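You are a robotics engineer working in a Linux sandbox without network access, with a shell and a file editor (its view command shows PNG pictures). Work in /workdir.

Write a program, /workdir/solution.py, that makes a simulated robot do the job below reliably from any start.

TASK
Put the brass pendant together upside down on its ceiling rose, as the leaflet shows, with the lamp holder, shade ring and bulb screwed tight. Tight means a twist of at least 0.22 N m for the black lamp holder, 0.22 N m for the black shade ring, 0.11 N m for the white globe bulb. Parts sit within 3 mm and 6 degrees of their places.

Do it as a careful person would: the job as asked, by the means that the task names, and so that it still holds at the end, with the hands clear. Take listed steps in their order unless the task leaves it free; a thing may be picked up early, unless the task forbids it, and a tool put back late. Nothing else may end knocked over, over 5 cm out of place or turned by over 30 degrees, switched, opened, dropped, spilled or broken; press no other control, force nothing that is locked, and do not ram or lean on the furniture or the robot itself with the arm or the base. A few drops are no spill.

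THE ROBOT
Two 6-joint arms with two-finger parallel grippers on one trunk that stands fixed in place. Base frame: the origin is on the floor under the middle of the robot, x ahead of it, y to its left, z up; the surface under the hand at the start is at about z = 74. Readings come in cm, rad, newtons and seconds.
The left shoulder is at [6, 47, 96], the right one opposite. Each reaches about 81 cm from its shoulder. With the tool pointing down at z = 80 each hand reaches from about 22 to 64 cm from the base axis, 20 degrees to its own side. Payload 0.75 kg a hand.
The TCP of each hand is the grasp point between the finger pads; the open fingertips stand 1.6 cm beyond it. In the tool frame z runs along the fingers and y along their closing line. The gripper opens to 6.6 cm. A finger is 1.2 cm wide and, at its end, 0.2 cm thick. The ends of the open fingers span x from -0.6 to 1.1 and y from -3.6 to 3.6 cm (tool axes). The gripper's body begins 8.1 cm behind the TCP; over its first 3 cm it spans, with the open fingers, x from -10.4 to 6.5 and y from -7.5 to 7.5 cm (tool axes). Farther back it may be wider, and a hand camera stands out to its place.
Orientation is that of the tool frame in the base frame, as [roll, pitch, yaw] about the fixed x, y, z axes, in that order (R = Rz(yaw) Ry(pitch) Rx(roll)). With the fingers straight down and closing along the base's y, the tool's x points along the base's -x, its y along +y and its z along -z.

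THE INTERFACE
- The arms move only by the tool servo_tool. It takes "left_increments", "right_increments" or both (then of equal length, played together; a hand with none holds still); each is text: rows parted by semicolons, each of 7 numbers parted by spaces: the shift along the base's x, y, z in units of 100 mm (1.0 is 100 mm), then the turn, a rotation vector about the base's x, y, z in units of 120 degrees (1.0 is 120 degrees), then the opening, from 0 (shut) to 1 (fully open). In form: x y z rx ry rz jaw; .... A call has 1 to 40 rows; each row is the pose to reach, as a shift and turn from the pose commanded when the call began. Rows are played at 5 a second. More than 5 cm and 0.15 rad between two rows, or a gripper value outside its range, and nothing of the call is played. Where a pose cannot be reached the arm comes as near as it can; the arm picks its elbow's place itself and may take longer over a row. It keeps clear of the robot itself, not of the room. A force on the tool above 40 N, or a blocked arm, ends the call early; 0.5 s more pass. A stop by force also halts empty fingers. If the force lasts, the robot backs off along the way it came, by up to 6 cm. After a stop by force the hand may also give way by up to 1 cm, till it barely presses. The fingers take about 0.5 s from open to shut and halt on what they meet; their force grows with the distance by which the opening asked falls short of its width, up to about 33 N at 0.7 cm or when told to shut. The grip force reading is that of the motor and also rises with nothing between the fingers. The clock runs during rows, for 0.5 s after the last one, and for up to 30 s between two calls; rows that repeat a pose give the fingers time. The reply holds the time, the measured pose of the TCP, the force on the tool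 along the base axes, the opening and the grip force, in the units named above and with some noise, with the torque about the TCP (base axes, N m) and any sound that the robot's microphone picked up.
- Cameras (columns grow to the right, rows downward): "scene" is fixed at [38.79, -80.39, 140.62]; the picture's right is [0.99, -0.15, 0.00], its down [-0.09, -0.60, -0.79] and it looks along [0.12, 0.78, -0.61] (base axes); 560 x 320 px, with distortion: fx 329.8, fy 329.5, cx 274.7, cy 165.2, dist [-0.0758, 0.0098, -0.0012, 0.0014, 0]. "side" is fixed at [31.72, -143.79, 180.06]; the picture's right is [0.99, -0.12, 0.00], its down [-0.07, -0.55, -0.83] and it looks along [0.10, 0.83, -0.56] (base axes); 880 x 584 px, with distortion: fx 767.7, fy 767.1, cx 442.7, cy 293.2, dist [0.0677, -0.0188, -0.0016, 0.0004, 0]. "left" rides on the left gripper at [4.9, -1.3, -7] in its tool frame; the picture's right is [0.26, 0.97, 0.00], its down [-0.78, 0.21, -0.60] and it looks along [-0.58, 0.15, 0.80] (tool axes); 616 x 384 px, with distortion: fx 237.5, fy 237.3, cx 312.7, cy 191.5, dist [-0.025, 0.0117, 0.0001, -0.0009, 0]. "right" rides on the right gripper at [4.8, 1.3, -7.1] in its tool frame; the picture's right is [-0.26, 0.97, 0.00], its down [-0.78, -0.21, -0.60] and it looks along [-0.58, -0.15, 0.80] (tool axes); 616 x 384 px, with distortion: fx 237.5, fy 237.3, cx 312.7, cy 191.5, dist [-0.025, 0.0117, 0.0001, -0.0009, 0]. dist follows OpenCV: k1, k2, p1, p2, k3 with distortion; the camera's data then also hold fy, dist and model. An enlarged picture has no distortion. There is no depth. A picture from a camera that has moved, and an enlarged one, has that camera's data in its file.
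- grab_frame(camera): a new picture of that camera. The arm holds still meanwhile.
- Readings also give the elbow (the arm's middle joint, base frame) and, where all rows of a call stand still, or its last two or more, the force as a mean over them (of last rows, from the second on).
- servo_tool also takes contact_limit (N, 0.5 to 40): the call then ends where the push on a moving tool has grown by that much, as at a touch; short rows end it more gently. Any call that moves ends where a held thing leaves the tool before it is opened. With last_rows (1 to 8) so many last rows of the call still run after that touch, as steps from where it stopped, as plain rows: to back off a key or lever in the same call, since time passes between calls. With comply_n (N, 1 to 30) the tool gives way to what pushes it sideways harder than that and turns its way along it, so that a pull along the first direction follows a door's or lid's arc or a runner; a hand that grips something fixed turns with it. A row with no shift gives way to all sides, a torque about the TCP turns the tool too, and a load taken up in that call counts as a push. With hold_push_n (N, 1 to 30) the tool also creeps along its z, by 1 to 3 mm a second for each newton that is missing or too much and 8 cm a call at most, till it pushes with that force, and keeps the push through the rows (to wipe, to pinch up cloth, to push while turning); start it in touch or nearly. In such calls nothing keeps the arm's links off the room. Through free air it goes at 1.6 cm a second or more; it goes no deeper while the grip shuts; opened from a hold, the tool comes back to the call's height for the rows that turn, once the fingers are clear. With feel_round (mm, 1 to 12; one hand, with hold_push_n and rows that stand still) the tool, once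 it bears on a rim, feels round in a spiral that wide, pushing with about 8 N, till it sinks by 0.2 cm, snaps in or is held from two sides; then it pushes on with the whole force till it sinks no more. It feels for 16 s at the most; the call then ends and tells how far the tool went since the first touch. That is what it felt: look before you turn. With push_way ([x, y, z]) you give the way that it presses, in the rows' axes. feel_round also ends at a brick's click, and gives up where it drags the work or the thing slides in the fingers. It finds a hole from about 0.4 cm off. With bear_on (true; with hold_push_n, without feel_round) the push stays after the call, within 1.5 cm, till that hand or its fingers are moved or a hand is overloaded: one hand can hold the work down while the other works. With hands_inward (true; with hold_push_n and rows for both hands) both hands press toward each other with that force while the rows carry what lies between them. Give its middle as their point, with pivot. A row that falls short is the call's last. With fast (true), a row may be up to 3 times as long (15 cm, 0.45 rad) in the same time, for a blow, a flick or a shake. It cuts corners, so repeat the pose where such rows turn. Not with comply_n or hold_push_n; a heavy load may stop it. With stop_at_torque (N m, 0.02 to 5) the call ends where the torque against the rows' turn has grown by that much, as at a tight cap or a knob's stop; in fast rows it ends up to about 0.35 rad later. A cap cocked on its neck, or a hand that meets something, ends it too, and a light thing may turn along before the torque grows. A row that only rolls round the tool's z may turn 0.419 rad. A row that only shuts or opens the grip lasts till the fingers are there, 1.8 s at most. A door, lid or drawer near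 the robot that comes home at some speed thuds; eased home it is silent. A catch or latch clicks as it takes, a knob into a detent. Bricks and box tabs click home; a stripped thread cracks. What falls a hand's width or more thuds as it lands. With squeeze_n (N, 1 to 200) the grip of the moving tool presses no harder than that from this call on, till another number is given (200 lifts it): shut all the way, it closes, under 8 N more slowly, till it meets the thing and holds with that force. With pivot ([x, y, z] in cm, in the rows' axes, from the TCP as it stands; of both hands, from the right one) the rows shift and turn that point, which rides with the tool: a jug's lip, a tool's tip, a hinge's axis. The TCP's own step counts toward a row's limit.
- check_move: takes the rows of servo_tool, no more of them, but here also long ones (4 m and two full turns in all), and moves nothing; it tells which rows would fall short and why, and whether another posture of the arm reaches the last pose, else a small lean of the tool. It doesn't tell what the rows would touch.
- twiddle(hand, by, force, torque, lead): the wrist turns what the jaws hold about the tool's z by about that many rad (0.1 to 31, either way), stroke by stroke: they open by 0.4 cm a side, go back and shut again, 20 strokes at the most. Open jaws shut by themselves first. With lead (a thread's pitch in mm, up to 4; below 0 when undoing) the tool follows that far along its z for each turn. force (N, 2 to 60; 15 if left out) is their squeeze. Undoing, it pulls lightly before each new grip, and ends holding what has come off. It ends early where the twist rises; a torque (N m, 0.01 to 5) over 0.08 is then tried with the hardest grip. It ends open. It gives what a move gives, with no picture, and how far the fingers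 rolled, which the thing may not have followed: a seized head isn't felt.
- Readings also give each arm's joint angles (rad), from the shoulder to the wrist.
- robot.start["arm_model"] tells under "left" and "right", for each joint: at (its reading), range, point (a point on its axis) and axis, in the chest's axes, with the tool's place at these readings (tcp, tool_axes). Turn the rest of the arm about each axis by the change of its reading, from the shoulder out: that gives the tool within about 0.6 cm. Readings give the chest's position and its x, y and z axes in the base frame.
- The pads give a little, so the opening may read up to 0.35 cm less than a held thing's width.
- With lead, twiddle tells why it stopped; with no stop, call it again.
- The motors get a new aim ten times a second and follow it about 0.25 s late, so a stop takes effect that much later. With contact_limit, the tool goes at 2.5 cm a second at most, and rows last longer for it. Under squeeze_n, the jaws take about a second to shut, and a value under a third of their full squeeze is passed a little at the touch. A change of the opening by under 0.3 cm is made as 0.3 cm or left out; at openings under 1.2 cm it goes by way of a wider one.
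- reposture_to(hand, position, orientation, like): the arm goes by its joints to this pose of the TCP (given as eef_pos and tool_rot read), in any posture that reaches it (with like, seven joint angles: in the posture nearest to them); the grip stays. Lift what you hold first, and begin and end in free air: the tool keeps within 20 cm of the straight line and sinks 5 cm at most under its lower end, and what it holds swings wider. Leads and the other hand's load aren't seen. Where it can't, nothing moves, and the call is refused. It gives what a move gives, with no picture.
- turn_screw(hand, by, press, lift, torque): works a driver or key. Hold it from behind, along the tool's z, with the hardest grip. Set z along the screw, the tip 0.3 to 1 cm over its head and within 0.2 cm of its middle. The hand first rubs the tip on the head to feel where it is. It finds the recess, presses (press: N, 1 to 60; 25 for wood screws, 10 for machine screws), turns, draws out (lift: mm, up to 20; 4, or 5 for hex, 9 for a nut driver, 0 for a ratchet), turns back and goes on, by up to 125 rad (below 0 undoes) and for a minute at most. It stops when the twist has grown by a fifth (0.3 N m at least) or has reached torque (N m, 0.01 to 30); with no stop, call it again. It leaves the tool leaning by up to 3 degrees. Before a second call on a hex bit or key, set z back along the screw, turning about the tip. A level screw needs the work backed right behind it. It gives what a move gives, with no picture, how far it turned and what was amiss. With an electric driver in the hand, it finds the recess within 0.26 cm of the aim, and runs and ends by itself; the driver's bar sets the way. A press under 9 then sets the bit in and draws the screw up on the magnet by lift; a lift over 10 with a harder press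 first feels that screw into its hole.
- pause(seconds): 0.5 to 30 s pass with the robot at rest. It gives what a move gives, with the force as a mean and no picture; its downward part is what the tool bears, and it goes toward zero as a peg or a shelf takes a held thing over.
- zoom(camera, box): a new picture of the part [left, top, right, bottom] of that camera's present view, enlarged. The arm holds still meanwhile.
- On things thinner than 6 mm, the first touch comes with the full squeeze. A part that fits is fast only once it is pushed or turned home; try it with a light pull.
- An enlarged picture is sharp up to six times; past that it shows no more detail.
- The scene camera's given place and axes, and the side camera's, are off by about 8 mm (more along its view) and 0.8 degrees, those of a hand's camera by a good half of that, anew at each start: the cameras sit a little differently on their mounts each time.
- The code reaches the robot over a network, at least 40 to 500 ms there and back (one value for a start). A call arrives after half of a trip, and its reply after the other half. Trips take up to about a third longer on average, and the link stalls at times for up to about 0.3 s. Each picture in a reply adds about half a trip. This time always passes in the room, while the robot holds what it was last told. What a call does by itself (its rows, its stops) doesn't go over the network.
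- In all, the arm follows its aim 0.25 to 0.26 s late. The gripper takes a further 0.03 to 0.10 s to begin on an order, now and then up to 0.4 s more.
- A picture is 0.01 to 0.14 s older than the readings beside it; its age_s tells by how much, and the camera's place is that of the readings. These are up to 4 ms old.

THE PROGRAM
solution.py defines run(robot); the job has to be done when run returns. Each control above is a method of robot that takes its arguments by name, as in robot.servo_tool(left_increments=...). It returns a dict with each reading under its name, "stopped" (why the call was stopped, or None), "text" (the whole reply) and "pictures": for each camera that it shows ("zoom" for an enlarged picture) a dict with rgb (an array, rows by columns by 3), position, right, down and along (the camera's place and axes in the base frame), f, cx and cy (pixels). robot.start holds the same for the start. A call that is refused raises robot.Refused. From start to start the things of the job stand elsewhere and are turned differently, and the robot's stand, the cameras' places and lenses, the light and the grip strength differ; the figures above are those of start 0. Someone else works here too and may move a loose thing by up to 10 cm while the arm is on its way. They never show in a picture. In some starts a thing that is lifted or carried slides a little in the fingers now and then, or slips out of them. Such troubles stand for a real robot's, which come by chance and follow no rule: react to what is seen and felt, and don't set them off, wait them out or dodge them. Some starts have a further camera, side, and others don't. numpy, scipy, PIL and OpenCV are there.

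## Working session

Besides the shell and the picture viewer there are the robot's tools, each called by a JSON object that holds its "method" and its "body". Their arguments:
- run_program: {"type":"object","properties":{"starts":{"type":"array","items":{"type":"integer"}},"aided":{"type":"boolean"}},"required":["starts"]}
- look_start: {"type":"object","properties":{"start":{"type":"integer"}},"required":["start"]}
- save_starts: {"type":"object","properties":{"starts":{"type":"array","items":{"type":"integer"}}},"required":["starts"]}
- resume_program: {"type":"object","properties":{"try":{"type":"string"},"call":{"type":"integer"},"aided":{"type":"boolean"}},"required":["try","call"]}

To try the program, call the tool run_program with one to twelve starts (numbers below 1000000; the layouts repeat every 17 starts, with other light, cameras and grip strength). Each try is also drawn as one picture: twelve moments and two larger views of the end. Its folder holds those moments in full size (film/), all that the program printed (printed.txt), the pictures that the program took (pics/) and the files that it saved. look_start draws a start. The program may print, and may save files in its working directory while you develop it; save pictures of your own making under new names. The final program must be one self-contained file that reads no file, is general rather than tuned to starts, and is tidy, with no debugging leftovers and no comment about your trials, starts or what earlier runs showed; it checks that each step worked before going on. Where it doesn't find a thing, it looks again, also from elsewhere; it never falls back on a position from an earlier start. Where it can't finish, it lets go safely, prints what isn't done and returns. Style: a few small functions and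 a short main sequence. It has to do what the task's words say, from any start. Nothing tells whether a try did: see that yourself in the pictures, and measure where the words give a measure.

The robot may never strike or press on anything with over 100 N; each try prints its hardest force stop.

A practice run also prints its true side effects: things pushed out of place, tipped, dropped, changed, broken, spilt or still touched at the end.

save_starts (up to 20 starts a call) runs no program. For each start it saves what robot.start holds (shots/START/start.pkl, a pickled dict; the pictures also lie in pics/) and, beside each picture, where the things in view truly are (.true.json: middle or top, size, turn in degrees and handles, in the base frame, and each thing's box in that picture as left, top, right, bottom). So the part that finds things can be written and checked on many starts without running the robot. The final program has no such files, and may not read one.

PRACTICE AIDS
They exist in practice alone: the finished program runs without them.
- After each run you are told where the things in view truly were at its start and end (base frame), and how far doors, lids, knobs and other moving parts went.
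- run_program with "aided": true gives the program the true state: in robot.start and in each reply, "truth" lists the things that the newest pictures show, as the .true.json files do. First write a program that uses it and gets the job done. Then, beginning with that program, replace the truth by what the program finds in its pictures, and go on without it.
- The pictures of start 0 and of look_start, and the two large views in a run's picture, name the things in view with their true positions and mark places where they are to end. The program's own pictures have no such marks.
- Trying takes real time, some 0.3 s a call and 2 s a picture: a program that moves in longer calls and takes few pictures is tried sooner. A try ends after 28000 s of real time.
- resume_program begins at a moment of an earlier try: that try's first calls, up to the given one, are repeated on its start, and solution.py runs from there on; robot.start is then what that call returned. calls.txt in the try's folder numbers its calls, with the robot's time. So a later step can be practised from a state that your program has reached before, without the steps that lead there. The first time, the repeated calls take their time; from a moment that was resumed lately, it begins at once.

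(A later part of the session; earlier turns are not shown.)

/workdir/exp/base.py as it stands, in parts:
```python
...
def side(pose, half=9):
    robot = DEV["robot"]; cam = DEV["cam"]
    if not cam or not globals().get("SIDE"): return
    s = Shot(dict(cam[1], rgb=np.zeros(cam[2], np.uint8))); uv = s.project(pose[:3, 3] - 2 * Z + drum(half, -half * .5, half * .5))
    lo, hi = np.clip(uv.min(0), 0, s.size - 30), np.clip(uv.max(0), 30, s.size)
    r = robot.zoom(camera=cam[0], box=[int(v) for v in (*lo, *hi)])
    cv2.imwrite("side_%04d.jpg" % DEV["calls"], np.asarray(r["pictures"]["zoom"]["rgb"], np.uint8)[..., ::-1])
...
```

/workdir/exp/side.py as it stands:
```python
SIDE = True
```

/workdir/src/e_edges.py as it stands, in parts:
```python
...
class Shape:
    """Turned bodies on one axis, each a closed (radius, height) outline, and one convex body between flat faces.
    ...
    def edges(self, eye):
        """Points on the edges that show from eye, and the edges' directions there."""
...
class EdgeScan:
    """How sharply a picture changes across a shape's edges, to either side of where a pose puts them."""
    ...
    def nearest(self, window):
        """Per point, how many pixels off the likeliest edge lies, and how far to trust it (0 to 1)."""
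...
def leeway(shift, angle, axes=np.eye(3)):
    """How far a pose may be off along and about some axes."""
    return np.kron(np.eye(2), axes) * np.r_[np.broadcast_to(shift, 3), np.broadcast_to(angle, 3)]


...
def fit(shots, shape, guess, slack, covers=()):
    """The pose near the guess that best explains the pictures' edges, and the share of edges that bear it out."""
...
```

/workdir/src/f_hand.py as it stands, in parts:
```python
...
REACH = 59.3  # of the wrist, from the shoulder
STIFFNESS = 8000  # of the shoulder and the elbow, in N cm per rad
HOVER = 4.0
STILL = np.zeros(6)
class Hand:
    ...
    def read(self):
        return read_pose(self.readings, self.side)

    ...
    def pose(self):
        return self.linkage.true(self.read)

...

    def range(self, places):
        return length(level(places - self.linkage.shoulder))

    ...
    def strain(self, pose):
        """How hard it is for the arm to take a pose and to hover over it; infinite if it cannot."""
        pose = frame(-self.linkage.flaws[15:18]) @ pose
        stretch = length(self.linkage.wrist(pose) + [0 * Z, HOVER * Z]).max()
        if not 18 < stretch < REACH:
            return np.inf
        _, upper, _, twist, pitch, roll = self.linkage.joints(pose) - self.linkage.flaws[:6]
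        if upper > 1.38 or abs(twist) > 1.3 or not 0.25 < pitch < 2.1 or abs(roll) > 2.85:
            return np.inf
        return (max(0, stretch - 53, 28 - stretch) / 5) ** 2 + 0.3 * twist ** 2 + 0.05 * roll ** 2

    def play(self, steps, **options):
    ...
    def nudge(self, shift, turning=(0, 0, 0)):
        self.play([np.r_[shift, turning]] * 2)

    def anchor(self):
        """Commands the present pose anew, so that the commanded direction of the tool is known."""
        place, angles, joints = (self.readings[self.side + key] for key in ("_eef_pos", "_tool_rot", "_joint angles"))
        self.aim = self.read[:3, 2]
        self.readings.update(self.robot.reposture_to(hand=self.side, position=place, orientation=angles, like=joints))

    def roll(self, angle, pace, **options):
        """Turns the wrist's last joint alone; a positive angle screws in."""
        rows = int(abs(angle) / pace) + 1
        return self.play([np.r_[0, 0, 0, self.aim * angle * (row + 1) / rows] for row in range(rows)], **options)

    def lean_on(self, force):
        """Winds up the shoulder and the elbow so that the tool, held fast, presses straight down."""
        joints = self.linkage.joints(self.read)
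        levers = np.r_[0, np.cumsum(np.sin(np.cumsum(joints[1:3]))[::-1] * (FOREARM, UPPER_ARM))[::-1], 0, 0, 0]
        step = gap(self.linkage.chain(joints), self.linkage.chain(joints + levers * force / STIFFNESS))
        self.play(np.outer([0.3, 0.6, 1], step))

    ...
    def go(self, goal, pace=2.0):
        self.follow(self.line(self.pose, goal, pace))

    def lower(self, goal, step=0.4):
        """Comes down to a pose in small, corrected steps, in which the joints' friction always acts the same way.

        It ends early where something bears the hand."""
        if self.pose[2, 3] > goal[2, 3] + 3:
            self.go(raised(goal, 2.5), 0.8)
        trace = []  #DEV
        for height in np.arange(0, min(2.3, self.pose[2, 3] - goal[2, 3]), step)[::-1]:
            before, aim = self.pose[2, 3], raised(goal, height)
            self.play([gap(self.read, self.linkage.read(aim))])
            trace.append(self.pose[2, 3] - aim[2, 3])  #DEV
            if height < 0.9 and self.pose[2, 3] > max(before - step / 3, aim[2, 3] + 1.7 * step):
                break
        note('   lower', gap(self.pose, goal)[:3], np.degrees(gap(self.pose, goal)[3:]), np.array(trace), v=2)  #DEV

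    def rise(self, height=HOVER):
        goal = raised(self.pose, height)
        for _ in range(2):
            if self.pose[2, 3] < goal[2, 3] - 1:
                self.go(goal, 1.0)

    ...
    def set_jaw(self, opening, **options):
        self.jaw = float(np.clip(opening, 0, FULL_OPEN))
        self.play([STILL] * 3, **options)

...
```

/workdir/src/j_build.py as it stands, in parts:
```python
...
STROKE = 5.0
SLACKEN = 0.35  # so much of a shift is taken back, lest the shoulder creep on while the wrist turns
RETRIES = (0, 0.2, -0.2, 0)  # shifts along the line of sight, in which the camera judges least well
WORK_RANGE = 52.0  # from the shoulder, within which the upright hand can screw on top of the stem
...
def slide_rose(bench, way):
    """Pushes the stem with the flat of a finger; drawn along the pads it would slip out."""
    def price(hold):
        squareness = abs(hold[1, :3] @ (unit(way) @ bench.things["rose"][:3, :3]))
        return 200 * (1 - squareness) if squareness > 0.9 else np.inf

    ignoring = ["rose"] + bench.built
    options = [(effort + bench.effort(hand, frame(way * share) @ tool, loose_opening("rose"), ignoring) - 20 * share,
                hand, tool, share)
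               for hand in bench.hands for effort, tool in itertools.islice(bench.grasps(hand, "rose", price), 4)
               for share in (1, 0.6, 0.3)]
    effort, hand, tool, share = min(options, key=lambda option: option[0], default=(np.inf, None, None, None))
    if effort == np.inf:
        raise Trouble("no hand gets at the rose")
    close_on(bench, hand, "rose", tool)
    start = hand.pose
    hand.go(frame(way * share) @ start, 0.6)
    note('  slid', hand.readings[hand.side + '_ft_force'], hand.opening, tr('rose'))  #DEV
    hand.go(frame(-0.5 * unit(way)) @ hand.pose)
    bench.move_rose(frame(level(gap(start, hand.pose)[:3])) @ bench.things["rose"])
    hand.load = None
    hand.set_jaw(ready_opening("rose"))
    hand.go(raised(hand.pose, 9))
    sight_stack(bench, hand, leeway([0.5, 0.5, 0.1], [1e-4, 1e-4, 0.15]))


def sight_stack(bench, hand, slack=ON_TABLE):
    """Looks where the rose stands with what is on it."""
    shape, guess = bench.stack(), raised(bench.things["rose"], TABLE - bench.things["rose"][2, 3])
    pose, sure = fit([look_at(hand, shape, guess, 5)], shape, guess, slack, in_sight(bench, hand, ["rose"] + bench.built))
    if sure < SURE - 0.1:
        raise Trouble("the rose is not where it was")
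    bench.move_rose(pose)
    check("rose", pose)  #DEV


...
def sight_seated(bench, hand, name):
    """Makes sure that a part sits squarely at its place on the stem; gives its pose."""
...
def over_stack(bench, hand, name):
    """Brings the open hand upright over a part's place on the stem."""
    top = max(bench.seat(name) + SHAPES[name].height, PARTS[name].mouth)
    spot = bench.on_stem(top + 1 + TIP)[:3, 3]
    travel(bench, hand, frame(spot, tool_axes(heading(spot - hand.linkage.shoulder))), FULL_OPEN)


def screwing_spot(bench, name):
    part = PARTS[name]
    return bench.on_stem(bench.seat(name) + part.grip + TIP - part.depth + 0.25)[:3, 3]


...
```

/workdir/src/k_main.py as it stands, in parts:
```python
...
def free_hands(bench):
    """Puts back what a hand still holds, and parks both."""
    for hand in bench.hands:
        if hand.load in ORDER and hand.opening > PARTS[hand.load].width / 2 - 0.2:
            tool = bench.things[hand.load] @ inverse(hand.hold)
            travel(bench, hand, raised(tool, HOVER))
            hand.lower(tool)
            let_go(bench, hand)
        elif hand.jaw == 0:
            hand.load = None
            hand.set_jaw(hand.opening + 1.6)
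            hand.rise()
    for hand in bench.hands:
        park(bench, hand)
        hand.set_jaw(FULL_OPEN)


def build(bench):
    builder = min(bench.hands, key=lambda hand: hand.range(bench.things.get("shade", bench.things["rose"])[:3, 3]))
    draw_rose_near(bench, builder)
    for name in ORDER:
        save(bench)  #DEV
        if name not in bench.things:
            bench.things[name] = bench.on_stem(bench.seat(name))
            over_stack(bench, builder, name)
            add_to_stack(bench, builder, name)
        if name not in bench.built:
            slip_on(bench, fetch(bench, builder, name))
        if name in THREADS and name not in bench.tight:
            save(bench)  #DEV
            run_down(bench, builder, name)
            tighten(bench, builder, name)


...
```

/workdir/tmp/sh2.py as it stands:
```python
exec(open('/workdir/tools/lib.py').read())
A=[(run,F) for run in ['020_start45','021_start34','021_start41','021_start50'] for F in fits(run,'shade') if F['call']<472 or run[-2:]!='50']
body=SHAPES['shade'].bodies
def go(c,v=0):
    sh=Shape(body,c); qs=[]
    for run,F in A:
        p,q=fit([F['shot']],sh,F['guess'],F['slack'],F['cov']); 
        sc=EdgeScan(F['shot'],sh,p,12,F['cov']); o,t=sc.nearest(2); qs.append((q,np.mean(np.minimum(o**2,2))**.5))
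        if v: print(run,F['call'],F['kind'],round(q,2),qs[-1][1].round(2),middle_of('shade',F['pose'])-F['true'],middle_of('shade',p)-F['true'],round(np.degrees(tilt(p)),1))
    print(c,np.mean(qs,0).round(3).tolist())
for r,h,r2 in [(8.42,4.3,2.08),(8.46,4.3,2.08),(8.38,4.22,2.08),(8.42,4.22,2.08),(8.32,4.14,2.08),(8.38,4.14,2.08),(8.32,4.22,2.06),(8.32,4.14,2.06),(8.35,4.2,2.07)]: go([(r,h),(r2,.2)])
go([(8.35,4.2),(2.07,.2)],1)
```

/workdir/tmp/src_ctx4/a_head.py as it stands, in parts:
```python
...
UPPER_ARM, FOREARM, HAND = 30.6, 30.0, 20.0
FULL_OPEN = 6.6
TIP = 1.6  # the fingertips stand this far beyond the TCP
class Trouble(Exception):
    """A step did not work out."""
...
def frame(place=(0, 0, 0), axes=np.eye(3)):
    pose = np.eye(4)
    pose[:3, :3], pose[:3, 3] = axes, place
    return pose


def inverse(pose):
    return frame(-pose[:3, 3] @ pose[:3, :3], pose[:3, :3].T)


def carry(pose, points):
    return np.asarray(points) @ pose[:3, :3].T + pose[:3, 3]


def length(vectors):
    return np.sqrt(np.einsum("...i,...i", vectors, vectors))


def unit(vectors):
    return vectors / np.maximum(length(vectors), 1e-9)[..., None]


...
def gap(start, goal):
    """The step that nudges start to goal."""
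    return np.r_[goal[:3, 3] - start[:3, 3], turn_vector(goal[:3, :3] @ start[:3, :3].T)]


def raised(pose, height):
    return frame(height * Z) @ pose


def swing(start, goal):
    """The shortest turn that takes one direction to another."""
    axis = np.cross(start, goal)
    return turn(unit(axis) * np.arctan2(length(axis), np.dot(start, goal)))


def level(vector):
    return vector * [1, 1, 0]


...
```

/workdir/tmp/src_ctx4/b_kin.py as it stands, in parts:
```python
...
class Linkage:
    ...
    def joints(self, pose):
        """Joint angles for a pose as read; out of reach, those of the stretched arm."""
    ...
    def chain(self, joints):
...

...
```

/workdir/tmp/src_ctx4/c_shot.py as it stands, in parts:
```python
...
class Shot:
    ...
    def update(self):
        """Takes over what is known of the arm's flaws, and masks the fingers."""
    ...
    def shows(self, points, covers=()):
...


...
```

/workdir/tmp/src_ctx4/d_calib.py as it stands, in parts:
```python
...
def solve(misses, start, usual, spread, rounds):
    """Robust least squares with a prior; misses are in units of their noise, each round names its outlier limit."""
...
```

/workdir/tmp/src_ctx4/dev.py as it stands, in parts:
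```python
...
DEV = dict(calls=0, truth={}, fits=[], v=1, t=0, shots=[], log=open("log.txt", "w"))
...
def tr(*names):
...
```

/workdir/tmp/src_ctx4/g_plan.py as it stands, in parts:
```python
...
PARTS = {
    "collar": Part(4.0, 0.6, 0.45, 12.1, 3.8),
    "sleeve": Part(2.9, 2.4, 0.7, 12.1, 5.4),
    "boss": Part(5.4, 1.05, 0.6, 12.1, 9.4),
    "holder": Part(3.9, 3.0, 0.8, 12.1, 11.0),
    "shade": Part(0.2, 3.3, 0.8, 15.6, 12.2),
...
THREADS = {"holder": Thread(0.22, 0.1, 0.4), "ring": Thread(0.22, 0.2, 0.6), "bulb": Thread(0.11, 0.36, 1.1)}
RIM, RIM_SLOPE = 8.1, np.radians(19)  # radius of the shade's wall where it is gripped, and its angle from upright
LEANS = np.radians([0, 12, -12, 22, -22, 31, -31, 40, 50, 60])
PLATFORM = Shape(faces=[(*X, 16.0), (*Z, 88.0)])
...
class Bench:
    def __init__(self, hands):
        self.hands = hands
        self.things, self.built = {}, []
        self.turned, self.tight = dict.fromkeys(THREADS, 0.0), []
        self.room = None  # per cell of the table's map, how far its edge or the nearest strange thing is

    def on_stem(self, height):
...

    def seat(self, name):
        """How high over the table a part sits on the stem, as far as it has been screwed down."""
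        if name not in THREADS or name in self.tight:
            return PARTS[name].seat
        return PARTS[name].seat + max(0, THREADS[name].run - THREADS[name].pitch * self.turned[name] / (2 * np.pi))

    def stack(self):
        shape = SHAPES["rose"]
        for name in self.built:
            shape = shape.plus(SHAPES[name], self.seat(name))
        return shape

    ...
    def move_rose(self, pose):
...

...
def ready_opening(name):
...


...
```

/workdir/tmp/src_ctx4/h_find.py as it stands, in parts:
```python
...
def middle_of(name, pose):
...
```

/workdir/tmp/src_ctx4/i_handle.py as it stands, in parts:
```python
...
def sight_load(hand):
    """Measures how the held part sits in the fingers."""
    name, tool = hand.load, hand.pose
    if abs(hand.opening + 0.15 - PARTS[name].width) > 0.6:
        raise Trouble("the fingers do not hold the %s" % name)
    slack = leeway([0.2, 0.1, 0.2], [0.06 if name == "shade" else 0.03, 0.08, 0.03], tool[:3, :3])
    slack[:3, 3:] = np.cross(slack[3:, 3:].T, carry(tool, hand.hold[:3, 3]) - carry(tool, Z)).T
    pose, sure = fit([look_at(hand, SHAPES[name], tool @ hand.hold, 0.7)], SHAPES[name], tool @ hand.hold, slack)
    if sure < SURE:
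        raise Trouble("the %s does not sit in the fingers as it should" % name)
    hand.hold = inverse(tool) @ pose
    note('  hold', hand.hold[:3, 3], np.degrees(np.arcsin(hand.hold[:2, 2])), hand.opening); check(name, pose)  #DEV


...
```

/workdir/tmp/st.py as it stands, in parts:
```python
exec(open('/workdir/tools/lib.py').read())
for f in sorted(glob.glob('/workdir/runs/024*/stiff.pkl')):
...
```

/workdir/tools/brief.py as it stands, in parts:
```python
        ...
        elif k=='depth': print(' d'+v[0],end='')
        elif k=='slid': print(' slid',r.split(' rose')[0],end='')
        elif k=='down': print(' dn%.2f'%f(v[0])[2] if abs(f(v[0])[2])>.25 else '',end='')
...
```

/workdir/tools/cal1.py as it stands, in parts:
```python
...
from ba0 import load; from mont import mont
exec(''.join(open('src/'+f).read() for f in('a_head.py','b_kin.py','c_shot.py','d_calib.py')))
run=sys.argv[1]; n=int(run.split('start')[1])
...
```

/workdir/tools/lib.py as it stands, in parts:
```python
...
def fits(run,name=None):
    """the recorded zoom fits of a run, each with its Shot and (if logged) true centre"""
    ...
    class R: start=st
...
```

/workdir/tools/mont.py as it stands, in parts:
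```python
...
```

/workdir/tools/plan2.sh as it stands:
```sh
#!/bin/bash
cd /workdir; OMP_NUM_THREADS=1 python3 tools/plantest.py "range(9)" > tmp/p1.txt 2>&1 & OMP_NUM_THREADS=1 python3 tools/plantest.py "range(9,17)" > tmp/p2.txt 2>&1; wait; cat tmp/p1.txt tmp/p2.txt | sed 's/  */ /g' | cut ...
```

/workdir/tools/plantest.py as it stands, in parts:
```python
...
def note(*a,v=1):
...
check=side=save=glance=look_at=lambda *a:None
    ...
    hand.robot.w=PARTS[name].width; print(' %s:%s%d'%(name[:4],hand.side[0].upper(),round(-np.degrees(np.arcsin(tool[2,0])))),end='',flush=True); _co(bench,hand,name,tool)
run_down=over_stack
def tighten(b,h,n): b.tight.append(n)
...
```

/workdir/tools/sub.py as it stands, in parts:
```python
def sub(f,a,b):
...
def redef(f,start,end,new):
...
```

```bash
cd /workdir && python3 - <<'E'
import sys; sys.path.insert(0,'tools')
from sub import *
sub('g_plan.py','LEANS = np.radians([0, 12, -12, 22, -22, 31, -31, 40, 50, 60])','LEANS = np.radians([0, 12, -12, 22, -22, 31, -31, 40, -40, 45, 50, 55])')
sub('f_hand.py','if upper > 1.38 or abs(twist) > 1.3 or not 0.25 < pitch < 2.1','if upper > 1.4 or abs(twist) > 1.3 or not 0.14 < pitch < 2.1')
sub('f_hand.py','''        return (max(0, stretch - 53, 28 - stretch) / 5) ** 2 + 0.3 * twist ** 2 + 0.05 * roll ** 2
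''','''        return ((max(0, stretch - 53, 28 - stretch) / 5) ** 2 + 0.3 * twist ** 2 + 0.05 * roll ** 2
                + 10 * max(0, 0.3 - pitch))
''')
sub('f_hand.py','''STIFFNESS = 8000  # of the shoulder and the elbow, in N cm per rad
''','''STIFFNESS = 22000  # of the shoulder and the elbow, in N cm per rad
SAG = np.array([0, 0.02, 0.011, 0, 0, 0])  # how far the joints hang past their command
''')
redef('f_hand.py','    def anchor(','    def roll(','''    def slacken(self):
        """Commands the pose in which the arm stays where it is without straining any way."""
        command = frame(self.linkage.shoulder) @ self.linkage.chain(self.linkage.joints(self.read) - SAG)
        self.aim = command[:3, 2]
        self.readings.update(self.robot.reposture_to(
            hand=self.side, position=command[:3, 3].tolist(), like=self.readings[self.side + "_joint angles"],
            orientation=Rotation.from_matrix(command[:3, :3]).as_euler("xyz").tolist()))

''')
redef('f_hand.py','    def lower(','    def rise(','''    def lower(self, goal, step=0.4):
        """Comes down to a pose in small, corrected steps, in which the joints' friction always acts the same way.

        It ends early where something bears the hand."""
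        if self.pose[2, 3] > goal[2, 3] + 3.3:
            self.go(raised(goal, 2.5), 0.8)
        heights = [self.pose[2, 3] - goal[2, 3]]
        while heights[-1] > 0.12 and len(heights) < 25:
            self.play([gap(self.read, self.linkage.read(raised(goal, max(heights[-1] - step, -0.03))))])
            heights.append(self.pose[2, 3] - goal[2, 3])
            if len(heights) > 3 and heights[-4] - step / 2 < heights[-1] < 0.95:
                break
        note('   lower', gap(self.pose, goal)[:3], np.degrees(gap(self.pose, goal)[3:]), np.array(heights), v=2)  #DEV

''')
sub('g_plan.py','''        self.turned, self.tight = dict.fromkeys(THREADS, 0.0), []
''','''        self.turned, self.tight = dict.fromkeys(THREADS, 0.0), []
        self.proud = {name: thread.run for name, thread in THREADS.items()}  # how far each has yet to run down
''')
redef('g_plan.py','        if name not in THREADS or name in self.tight:','    def stack(','''        return PARTS[name].seat + self.proud.get(name, 0)

''')
sub('j_build.py','''SLACKEN = 0.35  # so much of a shift is taken back, lest the shoulder creep on while the wrist turns
''','')
redef('j_build.py','    start = hand.pose\n    hand.go(frame(way * share)','def sight_stack(','''    start = hand.pose
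    for _ in range(2):
        left = way * share - level(gap(start, hand.pose)[:3])
        hand.go(frame(left) @ hand.pose, 0.6)
        note('  slid', left, hand.readings[hand.side + '_ft_force'], hand.opening, tr('rose'))  #DEV
    hand.slacken()
    hand.set_jaw(ready_opening("rose"))
    bench.move_rose(frame(level(gap(start, hand.pose)[:3])) @ bench.things["rose"])
    hand.load = None
    check("rose", bench.things["rose"])  #DEV
    hand.go(raised(hand.pose, 9))
    sight_stack(bench, hand, leeway([0.5, 0.5, 0.1], [1e-4, 1e-4, 0.15]))


''')
redef('j_build.py','def screwing_spot(',None,'''def screwing_spot(bench, hand, name):
    """Looks where a part is on its thread; gives the place of the TCP for turning it."""
    offset = gap(bench.on_stem(PARTS[name].seat), sight_seated(bench, hand, name))[:3]
    bench.proud[name] = np.clip(offset[2], 0, THREADS[name].run)
    bench.move_rose(frame(level(offset)) @ bench.things["rose"])
    return bench.on_stem(bench.seat(name) + PARTS[name].grip + TIP - PARTS[name].depth + 0.15)[:3, 3]


def straddle(bench, hand, name):
    """Sets the open, upright hand round a part on the stem."""
    over_stack(bench, hand, name)
    hand.lower(frame(screwing_spot(bench, hand, name), swing(hand.pose[:3, 2], -Z) @ hand.pose[:3, :3]))
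    hand.slacken()


def regrip(bench, hand, name, roll, squeeze):
    """Winds the straddling hand to a roll of its wrist, and shuts it on the part."""
    hand.roll(roll - hand.wrist_roll, 0.4)
    spot = screwing_spot(bench, hand, name)
    for _ in range(10):
        if length((spot - hand.pose[:3, 3]) * (1, 1, 0.6)) < 0.15:
            break
        hand.nudge(spot - hand.pose[:3, 3], np.cross(Z, hand.pose[:3, 2]))
    hand.slacken()
    note('  regrip', hand.pose[:3, 3] - spot, np.degrees(hand.pose[:2, 2]), _)  #DEV
    hand.set_jaw(0, squeeze_n=squeeze)
    if not hand.grips(name):
        raise Trouble("the fingers miss the %s" % name)


def run_down(bench, hand, name):
    """Turns a part in light strokes till it meets its seat; where it binds too early, it is backed off."""
    thread = THREADS[name]
    for _ in range(10):
        regrip(bench, hand, name, -STROKE / 2, 35 * thread.twist)
        binds = hand.roll(STROKE, 0.25, stop_at_torque=0.1) and hand.grips(name)
        bench.turned[name] += hand.wrist_roll + STROKE / 2
        early = bench.turned[name] < np.pi * thread.run / thread.pitch
        note('  stroke', bench.turned[name], hand.twist, hand.pose[:3, 3], tr(name, 'rose'))  #DEV
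        hand.slacken()
        if binds and early:
            hand.roll(-STROKE / 2 - 0.4 - hand.wrist_roll, 0.25)
        hand.set_jaw(FULL_OPEN)
        if binds and not early:
            return
        bench.proud[name] = max(0, bench.proud[name] - thread.pitch / 2)
    raise Trouble("the %s does not run down its thread" % name)


def tighten(bench, hand, name):
    """Twists a part in small steps, bearing on it so that the rose stays put, till the wrist feels it safely tight."""
    twist, felt = THREADS[name].twist, [0, 0]
    regrip(bench, hand, name, 0, 14 + 40 * twist)
    hand.lean_on(65 * twist)
    while len(felt) < 22 and np.mean(felt[-3:]) < 1.25 * twist + 0.06:
        hand.roll(0.04, 0.03)
        felt.append(hand.twist)
    note('  tight', felt[2:], hand.pose[:3, 3], hand.readings[hand.side + '_ft_force'], tr(name, 'holder', 'rose')); side(hand.pose)  #DEV
    hand.slacken()
    hand.set_jaw(FULL_OPEN)
    hand.rise()
    if np.mean(felt[-3:]) < 1.1 * twist + 0.05:
        raise Trouble("the %s does not come tight" % name)
    bench.proud[name] = 0
    sight_seated(bench, hand, name)
    bench.tight.append(name)


''')
sub('k_main.py','''            run_down(bench, builder, name)
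''','''            straddle(bench, builder, name)
            run_down(bench, builder, name)
''')
sub('f_hand.py','''    def range(self, places):''','''    def grips(self, name):
        return abs(self.opening + 0.15 - PARTS[name].width) < 0.55

    def range(self, places):''')
sub('i_handle.py','if abs(hand.opening + 0.15 - PARTS[name].width) > 0.6:','if not hand.grips(name):')
sub('/workdir/tools/plantest.py','run_down=over_stack','straddle=over_stack; run_down=Hand.slacken=lambda *a:None')
E
tools/build.sh exp/base.py exp/side.py && tools/plan2.sh | grep -c "bulb:.*s$"; grep TROUBLE tmp/p[12].txt; python3 tools/mont.py tmp/m.jpg 2 616 runs/022_start2/fit_0471* runs/022_start2/fit_0460*
```

```text
1675 solution.py
17
```

View /workdir/tmp/m.jpg

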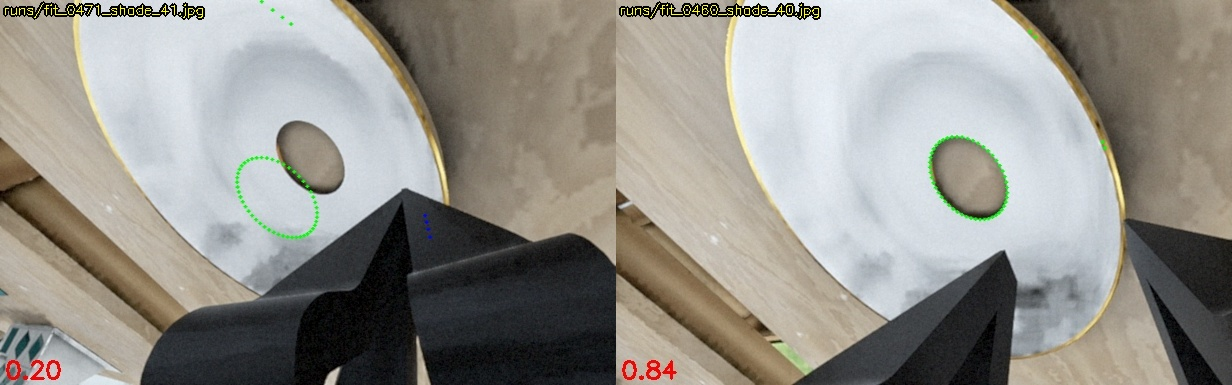

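```bash
cd /workdir && sed -i '/^for r,h,r2/,$d' tmp/sh2.py && python3 - <<'E'
import sys; sys.path.insert(0,'tools')
from sub import *
sub('f_hand.py','return abs(self.opening + 0.15 - PARTS[name].width) < 0.55','return self.opening > EMPTY and abs(self.opening + 0.15 - PARTS[name].width) < 0.55')
sub('a_head.py','FULL_OPEN = 6.6','FULL_OPEN, EMPTY = 6.6, 0.12')
sub('k_main.py','hand.opening > PARTS[hand.load].width / 2 - 0.2','hand.opening > EMPTY')
sub('/workdir/tmp/sh2.py','sh=Shape(body,c);','r,h=c[0]; sh=Shape([[(2.08, 0), (4.5, 0), (6.5, 1), (7.9, 2.6), (r+.12,h-.1), (r, h), (7.7, 2.7), (6.35, 1.2), (4.45, 0.2),(2.08, 0.2)]],c);')
E
cat >> tmp/sh2.py <<'E'
for r in (8.32,8.38,8.44,8.5):
  for h in (4.1,4.2,4.3): go([(r,h),(2.08,.2)])
E
python3 tmp/sh2.py; grep -h "hold" runs/02[012]*/log.txt | awk '$NF<0.6{print $NF}' | sort | uniq -c | tr '\n' ' '
```

```text
[(8.32, 4.1), (2.08, 0.2)] [0.86, 0.582]
[(8.32, 4.2), (2.08, 0.2)] [0.833, 0.643]
[(8.32, 4.3), (2.08, 0.2)] [0.788, 0.697]
[(8.38, 4.1), (2.08, 0.2)] [0.862, 0.546]
[(8.38, 4.2), (2.08, 0.2)] [0.848, 0.584]
[(8.38, 4.3), (2.08, 0.2)] [0.82, 0.653]
[(8.44, 4.1), (2.08, 0.2)] [0.859, 0.558]
[(8.44, 4.2), (2.08, 0.2)] [0.861, 0.515]
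[(8.44, 4.3), (2.08, 0.2)] [0.835, 0.593]
[(8.5, 4.1), (2.08, 0.2)] [0.839, 0.604]
[(8.5, 4.2), (2.08, 0.2)] [0.856, 0.525]
[(8.5, 4.3), (2.08, 0.2)] [0.842, 0.567]
      1 -0.21]       5 -0.37]       2 -0.64]     115 0      34 0.0/0       1 0.1/0       1 0.109       1 0.138       1 0.163       1 0.171       2 0.2/0       9 0.23       6 0.24       3 0.25      15 0.26       4 0.29       2 0.295       9 0.3/0       1 0.301       1 0.306       3 0.32       1 0.328       1 0.339       1 0.345       1 0.346       3 0.35       1 0.357       1 0.361       1 0.376       1 0.387       1 0.398      11 0.4/0       1 0.404       1 0.412       1 0.418       1 0.445       1 0.45       1 0.453       1 0.46       1 0.461       2 0.481       1 0.483       2 0.497      14 0.5/0       1 0.5/1       1 0.5/2       1 0.503       1 0.513       1 0.518       1 0.52]       1 0.538 
```

```bash
cd /workdir && cat > tmp/sh3.py <<'E'
exec(open('/workdir/tools/lib.py').read())
A=[(run,F) for run in [os.path.basename(p) for p in sorted(glob.glob('runs/02[012]*'))] for F in itertools.islice(fits(run,'shade'),3) if F['q']>.5]
x=np.array([8.44,4.2,2.08,.2])
def mk(x): return Shape([[(x[2], 0), (4.5, 0), (6.5, 1), (7.9, 2.6), (x[0]+.08,x[1]-.1), (x[0], x[1]), (7.7, 2.7), (6.35, 1.2), (4.45, x[3]),(x[2], x[3])]],[x[:2],x[2:]])
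for it in range(5):
    sh=mk(x); H=np.eye(4)*20; g=np.zeros(4); R=[]
    for run,F in A:
        p,q=fit([F['shot']],sh,F['guess'],F['slack'],F['cov']); S=F['shot']
        loc=sh.edges(carry(inverse(p),S.pose[:3,3]))[0]; loc=loc[S.shows(carry(p,loc),F['cov'])]
        sc=EdgeScan(S,sh,p,12,F['cov']); o,t=sc.nearest(2); rim=length(loc[:,:2])>5; pull=sc.slopes[:,:3]@p[:3,:3]
        dr=(pull*unit(level(loc))).sum(1); J=np.c_[dr*rim,pull[:,2]*rim,dr*~rim,pull[:,2]*~rim]; w=t/(1+(o/.8)**2)/4
        B=sc.slopes@F['slack']; sp=np.linalg.pinv(F['slack'])@gap(F['guess'],p)
        Hb=np.linalg.inv((B.T*w)@B+np.eye(6)); C=(J.T*w)@B
        H+=(J.T*w)@J-C@Hb@C.T; g+=(J.T*w)@o-C@Hb@((B.T*w)@o-sp); R.append((q,np.mean(np.minimum(o**2,2))**.5))
        if it==4: print(run,F['call'],F['kind'],np.round(R[-1],2),middle_of('shade',p)-F['true'])
    x=x+np.linalg.solve(H,g); print(x.round(3).tolist(),np.sqrt(np.diag(np.linalg.inv(H))).round(3).tolist(),np.mean(R,0))
E
python3 tmp/sh3.py
```

```text
[8.429, 4.103, 2.078, 0.115] [0.018, 0.029, 0.005, 0.034] [0.89 0.42]
[8.423, 4.089, 2.076, 0.11] [0.018, 0.029, 0.005, 0.034] [0.9  0.39]
[8.423, 4.086, 2.077, 0.11] [0.018, 0.029, 0.005, 0.034] [0.9  0.38]
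[8.423, 4.085, 2.077, 0.11] [0.018, 0.029, 0.005, 0.034] [0.9  0.38]
020_start45 422 table [0.93 0.19] [0.07 0.23 0.02]
020_start45 433 hold [0.92 0.15] [0.04 0.21 0.07]
020_start45 438 hold [0.87 0.45] [-0.    0.13  0.06]
021_start34 371 table [0.94 0.17] [0.   0.36 0.06]
021_start34 382 hold [0.92 0.2 ] [0.02 0.36 0.13]
021_start34 386 hold [0.89 0.37] [0.02 0.3  0.12]
021_start41 380 table [0.9  0.41] [-0.09 -0.09  0.01]
021_start41 391 hold [0.87 0.46] [-0.05 -0.08  0.  ]
021_start41 395 hold [0.85 0.55] [-0.03  0.    0.01]
021_start50 443 table [0.87 0.55] [-0.04 -0.36 -0.08]
021_start50 454 hold [0.87 0.51] [ 0.01 -0.35 -0.07]
021_start50 458 hold [0.9  0.44] [ 0.19 -0.23 -0.18]
022_start2 460 table [0.93 0.26] [-0.01 -0.01 -0.07]
022_start2 538 table [0.93 0.2 ] [ 0.    0.01 -0.05]
022_start3 401 table [0.89 0.44] [-0.08 -0.12 -0.02]
022_start3 412 hold [0.88 0.45] [-0.09 -0.13  0.05]
022_start3 416 hold [0.86 0.58] [-0.05 -0.01  0.04]
022_start35 297 table [0.91 0.31] [ 0.07 -0.23  0.  ]
022_start35 308 hold [0.91 0.32] [ 0.11 -0.18  0.03]
022_start35 312 hold [0.89 0.57] [ 0.   -0.16  0.04]
022_start38 347 table [0.93 0.2 ] [-0.23 -0.06 -0.04]
022_start38 358 hold [0.89 0.44] [-0.23 -0.06  0.08]
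022_start38 362 hold [0.87 0.57] [-0.    0.02 -0.09]
022_start44 462 table [0.93 0.26] [0.   0.06 0.17]
022_start44 473 hold [0.91 0.34] [-0.03  0.06  0.19]
022_start44 477 hold [0.87 0.35] [-0.13  0.02  0.25]
022_start48 355 table [0.89 0.71] [ 0.09 -0.06  0.19]
022_start48 366 hold [0.89 0.41] [ 0.12 -0.1   0.02]
022_start48 370 hold [0.91 0.24] [ 0.22 -0.04  0.08]
[8.423, 4.085, 2.077, 0.11] [0.018, 0.029, 0.005, 0.034] [0.9  0.38]
```

```bash
cd /workdir && python3 - <<'E'
import sys; sys.path.insert(0,'tools')
from sub import *
redef('e_edges.py','    "shade": Shape(','    "washer": Shape(','''    "shade": Shape([[(2.08, 0), (4.5, 0), (6.5, 1), (7.9, 2.6), (8.5, 4.02), (8.42, 4.12), (7.7, 2.7), (6.35, 1.2),
                     (4.45, 0.14), (2.08, 0.14)]], [(8.42, 4.12), (2.08, 0.14)]),
''')
E
sed -i "s/elif k=='slid'/elif k=='regrip': print(' r%s'%r.split()[-1]+(v[0] if max(map(abs,f(v[0])))>.25 else ''),end='')\n        elif k=='slid'/" tools/brief.py
tools/build.sh exp/base.py exp/side.py
```

```text
1675 solution.py
```

{"method": "run_program", "body": {"starts": [40,43,46,47,61,59], "aided": true}}

```text
start 40: the program ran to its end; ended at 1055 s after 750 calls; force stops 0; side effects: none; picture: runs/025_start40/film.png
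truly, at the start (base frame, cm): pendant ceiling rose middle [52.4, -11.5, 80.0], turned 0.0 degrees; small brass collar middle [51.6, 13.5, 74.8], turned -158.0 degrees; walnut sleeve middle [31.7, 6.2, 76.0], turned -137.0 degrees; wide brass boss middle [42.5, 11.6, 74.8], turned -99.0 degrees; brass dome shade middle [51.6, -40.1, 76.1], turned -137.0 degrees; red heat washer middle [32.3, -16.9, 74.4], turned 147.0 degrees; black lamp holder middle [54.3, 45.0, 76.3], turned -124.0 degrees; black shade ring middle [32.7, -30.1, 74.6], turned -93.0 degrees; white globe bulb middle [70.3, 31.2, 76.0], turned 68.0 degrees
truly, at the end (base frame, cm): pendant ceiling rose middle [46.7, -17.2, 80.0], turned 3.0 degrees; small brass collar middle [46.6, -17.2, 78.6], turned 146.0 degrees; walnut sleeve middle [46.6, -17.1, 81.4], turned -172.0 degrees; wide brass boss middle [46.7, -17.2, 84.2], turned -106.0 degrees; brass dome shade middle [46.5, -17.2, 88.3], turned -83.0 degrees; red heat washer middle [46.6, -17.1, 86.9], turned 127.0 degrees; black lamp holder middle [46.7, -17.2, 87.3], turned 136.0 degrees; black shade ring middle [46.7, -17.2, 87.9], turned -11.0 degrees; white globe bulb middle [46.7, -17.2, 91.4], turned -16.0 degrees; bulb block middle [52.0, 31.0, 75.0], turned -90.0 degrees
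The pendant is built and screwed tight.

start 43: the program ran to its end; ended at 958 s after 654 calls; force stops 0; side effects: none; picture: runs/025_start43/film.png
truly, at the start (base frame, cm): pendant ceiling rose middle [48.8, -7.2, 80.0], turned -170.0 degrees; small brass collar middle [30.7, 4.7, 74.8], turned 144.0 degrees; walnut sleeve middle [52.2, 9.0, 76.0], turned 69.0 degrees; wide brass boss middle [52.9, 19.4, 74.8], turned 136.0 degrees; brass dome shade middle [50.1, -31.0, 76.1], turned 162.0 degrees; red heat washer middle [32.9, -6.3, 74.4], turned 73.0 degrees; black lamp holder middle [58.8, 32.7, 76.3], turned 62.0 degrees; black shade ring middle [34.0, -25.1, 74.6], turned -177.0 degrees; white globe bulb middle [33.6, 19.3, 76.0], turned -24.0 degrees; bulb block middle [47.0, 31.0, 75.0], turned -90.0 degrees; pendant leaflet middle [75.8, 6.7, 87.3], turned -91.0 degrees
truly, at the end (base frame, cm): pendant ceiling rose middle [39.6, -9.3, 80.0], turned -175.0 degrees; small brass collar middle [39.6, -9.4, 78.6], turned 105.0 degrees; walnut sleeve middle [39.6, -9.2, 81.4], turned 52.0 degrees; wide brass boss middle [39.6, -9.3, 84.2], turned 124.0 degrees; brass dome shade middle [39.5, -9.4, 88.3], turned -155.0 degrees; red heat washer middle [39.6, -9.4, 86.9], turned 54.0 degrees; black lamp holder middle [39.6, -9.3, 87.3], turned 22.0 degrees; black shade ring middle [39.6, -9.3, 87.9], turned -91.0 degrees; white globe bulb middle [39.6, -9.3, 91.4], turned 27.0 degrees; bulb block middle [47.0, 31.0, 75.0], turned -90.0 degrees
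The pendant is built and screwed tight.

start 46: the program ran to its end; ended at 1304 s after 887 calls; force stops 0; side effects: none; picture: runs/025_start46/film.png
truly, at the start (base frame, cm): pendant ceiling rose middle [39.1, -4.7, 80.0], turned 171.0 degrees; small brass collar middle [28.6, 27.0, 74.8], turned 157.0 degrees; walnut sleeve middle [48.7, 34.6, 76.0], turned 56.0 degrees; wide brass boss middle [50.8, 24.5, 74.8], turned -69.0 degrees; brass dome shade middle [32.4, -41.9, 76.1], turned -102.0 degrees; red heat washer middle [24.4, -23.7, 74.4], turned -82.0 degrees; black lamp holder middle [38.1, 12.1, 76.3], turned 4.0 degrees; black shade ring middle [48.6, -25.2, 74.6], turned 145.0 degrees; white globe bulb middle [22.0, 12.9, 76.0], turned 158.0 degrees; bulb block middle [42.0, 26.0, 75.0], turned -90.0 degrees; pendant leaflet middle [67.4, 2.9, 87.3], turned -87.0 degrees
truly, at the end (base frame, cm): pendant ceiling rose middle [36.0, -8.8, 80.0], turned 164.0 degrees; small brass collar middle [36.0, -8.8, 78.6], turned -112.0 degrees; walnut sleeve middle [36.0, -8.8, 81.4], turned 47.0 degrees; wide brass boss middle [36.0, -8.8, 84.2], turned -130.0 degrees; brass dome shade middle [36.0, -8.8, 88.3], turned -37.0 degrees; red heat washer middle [36.0, -8.9, 86.9], turned -1.0 degrees; black lamp holder middle [36.0, -8.8, 87.3], turned -24.0 degrees; black shade ring middle [36.0, -8.8, 87.9], turned 109.0 degrees; white globe bulb middle [36.0, -8.8, 91.4], turned 43.0 degrees; bulb block middle [42.0, 26.0, 75.0], turned -90.0 degrees
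Setback: the rose is not where it was
Setback: the rose is not where it was
Setback: the fingers do not hold the shade
Setback: the fingers do not hold the shade
The pendant is built and screwed tight.

start 47: the program ran to its end; ended at 1032 s after 699 calls; force stops 0; side effects: none; picture: runs/025_start47/film.png
truly, at the start (base frame, cm): pendant ceiling rose middle [39.2, -18.1, 80.0], turned 2.0 degrees; small brass collar middle [51.3, 0.9, 74.8], turned -25.0 degrees; walnut sleeve middle [58.7, 16.9, 76.0], turned 125.0 degrees; wide brass boss middle [33.8, 10.0, 74.8], turned 21.0 degrees; brass dome shade middle [47.4, -43.8, 76.1], turned 109.0 degrees; red heat washer middle [31.4, -34.1, 74.4], turned -79.0 degrees; black lamp holder middle [39.6, -1.5, 76.3], turned -83.0 degrees; black shade ring middle [25.9, -44.0, 74.6], turned -107.0 degrees; white globe bulb middle [49.6, 25.2, 76.0], turned 108.0 degrees; bulb block middle [47.0, 16.0, 75.0], turned -90.0 degrees
truly, at the end (base frame, cm): pendant ceiling rose middle [38.8, -18.1, 80.0], turned 1.0 degrees; small brass collar middle [38.8, -18.2, 78.6], turned -24.0 degrees; walnut sleeve middle [38.9, -18.1, 81.4], turned 78.0 degrees; wide brass boss middle [38.8, -18.1, 84.2], turned 9.0 degrees; brass dome shade middle [38.8, -18.0, 88.3], turned 95.0 degrees; red heat washer middle [38.8, -18.1, 86.9], turned 18.0 degrees; black lamp holder middle [38.8, -18.1, 87.3], turned -96.0 degrees; black shade ring middle [38.8, -18.1, 87.9], turned -138.0 degrees; white globe bulb middle [38.8, -18.1, 91.4], turned 87.0 degrees
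Setback: the fingers do not hold the shade
The pendant is built and screwed tight.

start 61: the program ran to its end; ended at 1060 s after 699 calls; force stops 0; side effects: none; picture: runs/025_start61/film.png
truly, at the start (base frame, cm): pendant ceiling rose middle [51.5, -1.8, 80.0], turned -76.0 degrees; small brass collar middle [53.8, 34.6, 74.8], turned -80.0 degrees; walnut sleeve middle [31.3, -8.2, 76.0], turned 168.0 degrees; wide brass boss middle [55.8, 15.8, 74.8], turned -137.0 degrees; brass dome shade middle [52.4, -25.8, 76.1], turned 109.0 degrees; red heat washer middle [34.8, -24.9, 74.4], turned -93.0 degrees; black lamp holder middle [34.1, 9.8, 76.3], turned -123.0 degrees; black shade ring middle [36.2, -32.7, 74.6], turned -97.0 degrees; white globe bulb middle [35.2, 19.7, 76.0], turned 40.0 degrees; bulb block middle [52.0, 26.0, 75.0], turned -90.0 degrees; pendant leaflet middle [76.4, -15.6, 87.3], turned -86.0 degrees
truly, at the end (base frame, cm): pendant ceiling rose middle [33.5, -8.4, 80.0], turned -76.0 degrees; small brass collar middle [33.5, -8.3, 78.6], turned -123.0 degrees; walnut sleeve middle [33.4, -8.5, 81.4], turned 153.0 degrees; wide brass boss middle [33.5, -8.5, 84.2], turned -169.0 degrees; brass dome shade middle [33.4, -8.4, 88.3], turned 133.0 degrees; red heat washer middle [33.5, -8.5, 86.9], turned 33.0 degrees; black lamp holder middle [33.5, -8.4, 87.3], turned 161.0 degrees; black shade ring middle [33.5, -8.4, 87.9], turned -137.0 degrees; white globe bulb middle [33.5, -8.4, 91.4], turned -177.0 degrees; bulb block middle [52.0, 26.0, 75.0], turned -90.0 degrees
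Setback: the sleeve has been moved
The pendant is built and screwed tight.

start 59: the program ran to its end; ended at 875 s after 548 calls; force stops 0; side effects: none; picture: runs/025_start59/film.png
truly, at the start (base frame, cm): pendant ceiling rose middle [36.7, 0.0, 80.0], turned 6.0 degrees; small brass collar middle [33.0, 36.9, 74.8], turned 74.0 degrees; walnut sleeve middle [54.6, -1.0, 76.0], turned 50.0 degrees; wide brass boss middle [24.0, 19.8, 74.8], turned -117.0 degrees; brass dome shade middle [41.7, -35.9, 76.1], turned 92.0 degrees; red heat washer middle [26.1, -17.1, 74.4], turned 106.0 degrees; black lamp holder middle [36.6, 21.3, 76.3], turned 153.0 degrees; black shade ring middle [27.6, -34.9, 74.6], turned -113.0 degrees; white globe bulb middle [57.7, 17.8, 76.0], turned 177.0 degrees; bulb block middle [50.3, 28.9, 75.0], turned -117.0 degrees; pendant leaflet middle [70.0, 4.9, 87.3], turned -89.0 degrees
truly, at the end (base frame, cm): pendant ceiling rose middle [43.7, -12.3, 80.0], turned 0.0 degrees; small brass collar middle [43.8, -12.4, 78.6], turned 1.0 degrees; walnut sleeve middle [43.8, -12.3, 81.4], turned 45.0 degrees; wide brass boss middle [43.7, -12.4, 84.2], turned -64.0 degrees; brass dome shade middle [41.7, -35.9, 76.1], turned 92.0 degrees; red heat washer middle [24.0, -18.5, 74.4], turned 94.0 degrees; black lamp holder middle [27.1, -15.1, 76.2], turned -113.0 degrees; black shade ring middle [27.6, -34.9, 74.6], turned -113.0 degrees; white globe bulb middle [57.7, 17.8, 76.0], turned 177.0 degrees; bulb block middle [50.3, 28.9, 75.0], turned -117.0 degrees
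Setback: the holder slipped out of the fingers
Setback: the holder does not sit in the fingers as it should
Setback: the holder does not sit in the fingers as it should
Setback: the holder does not sit in the fingers as it should
Not done: the holder is not on, the shade is not on, the washer is not on, the ring is not on, the bulb is not on, the holder is not tight, the ring is not tight, the bulb is not tight
```

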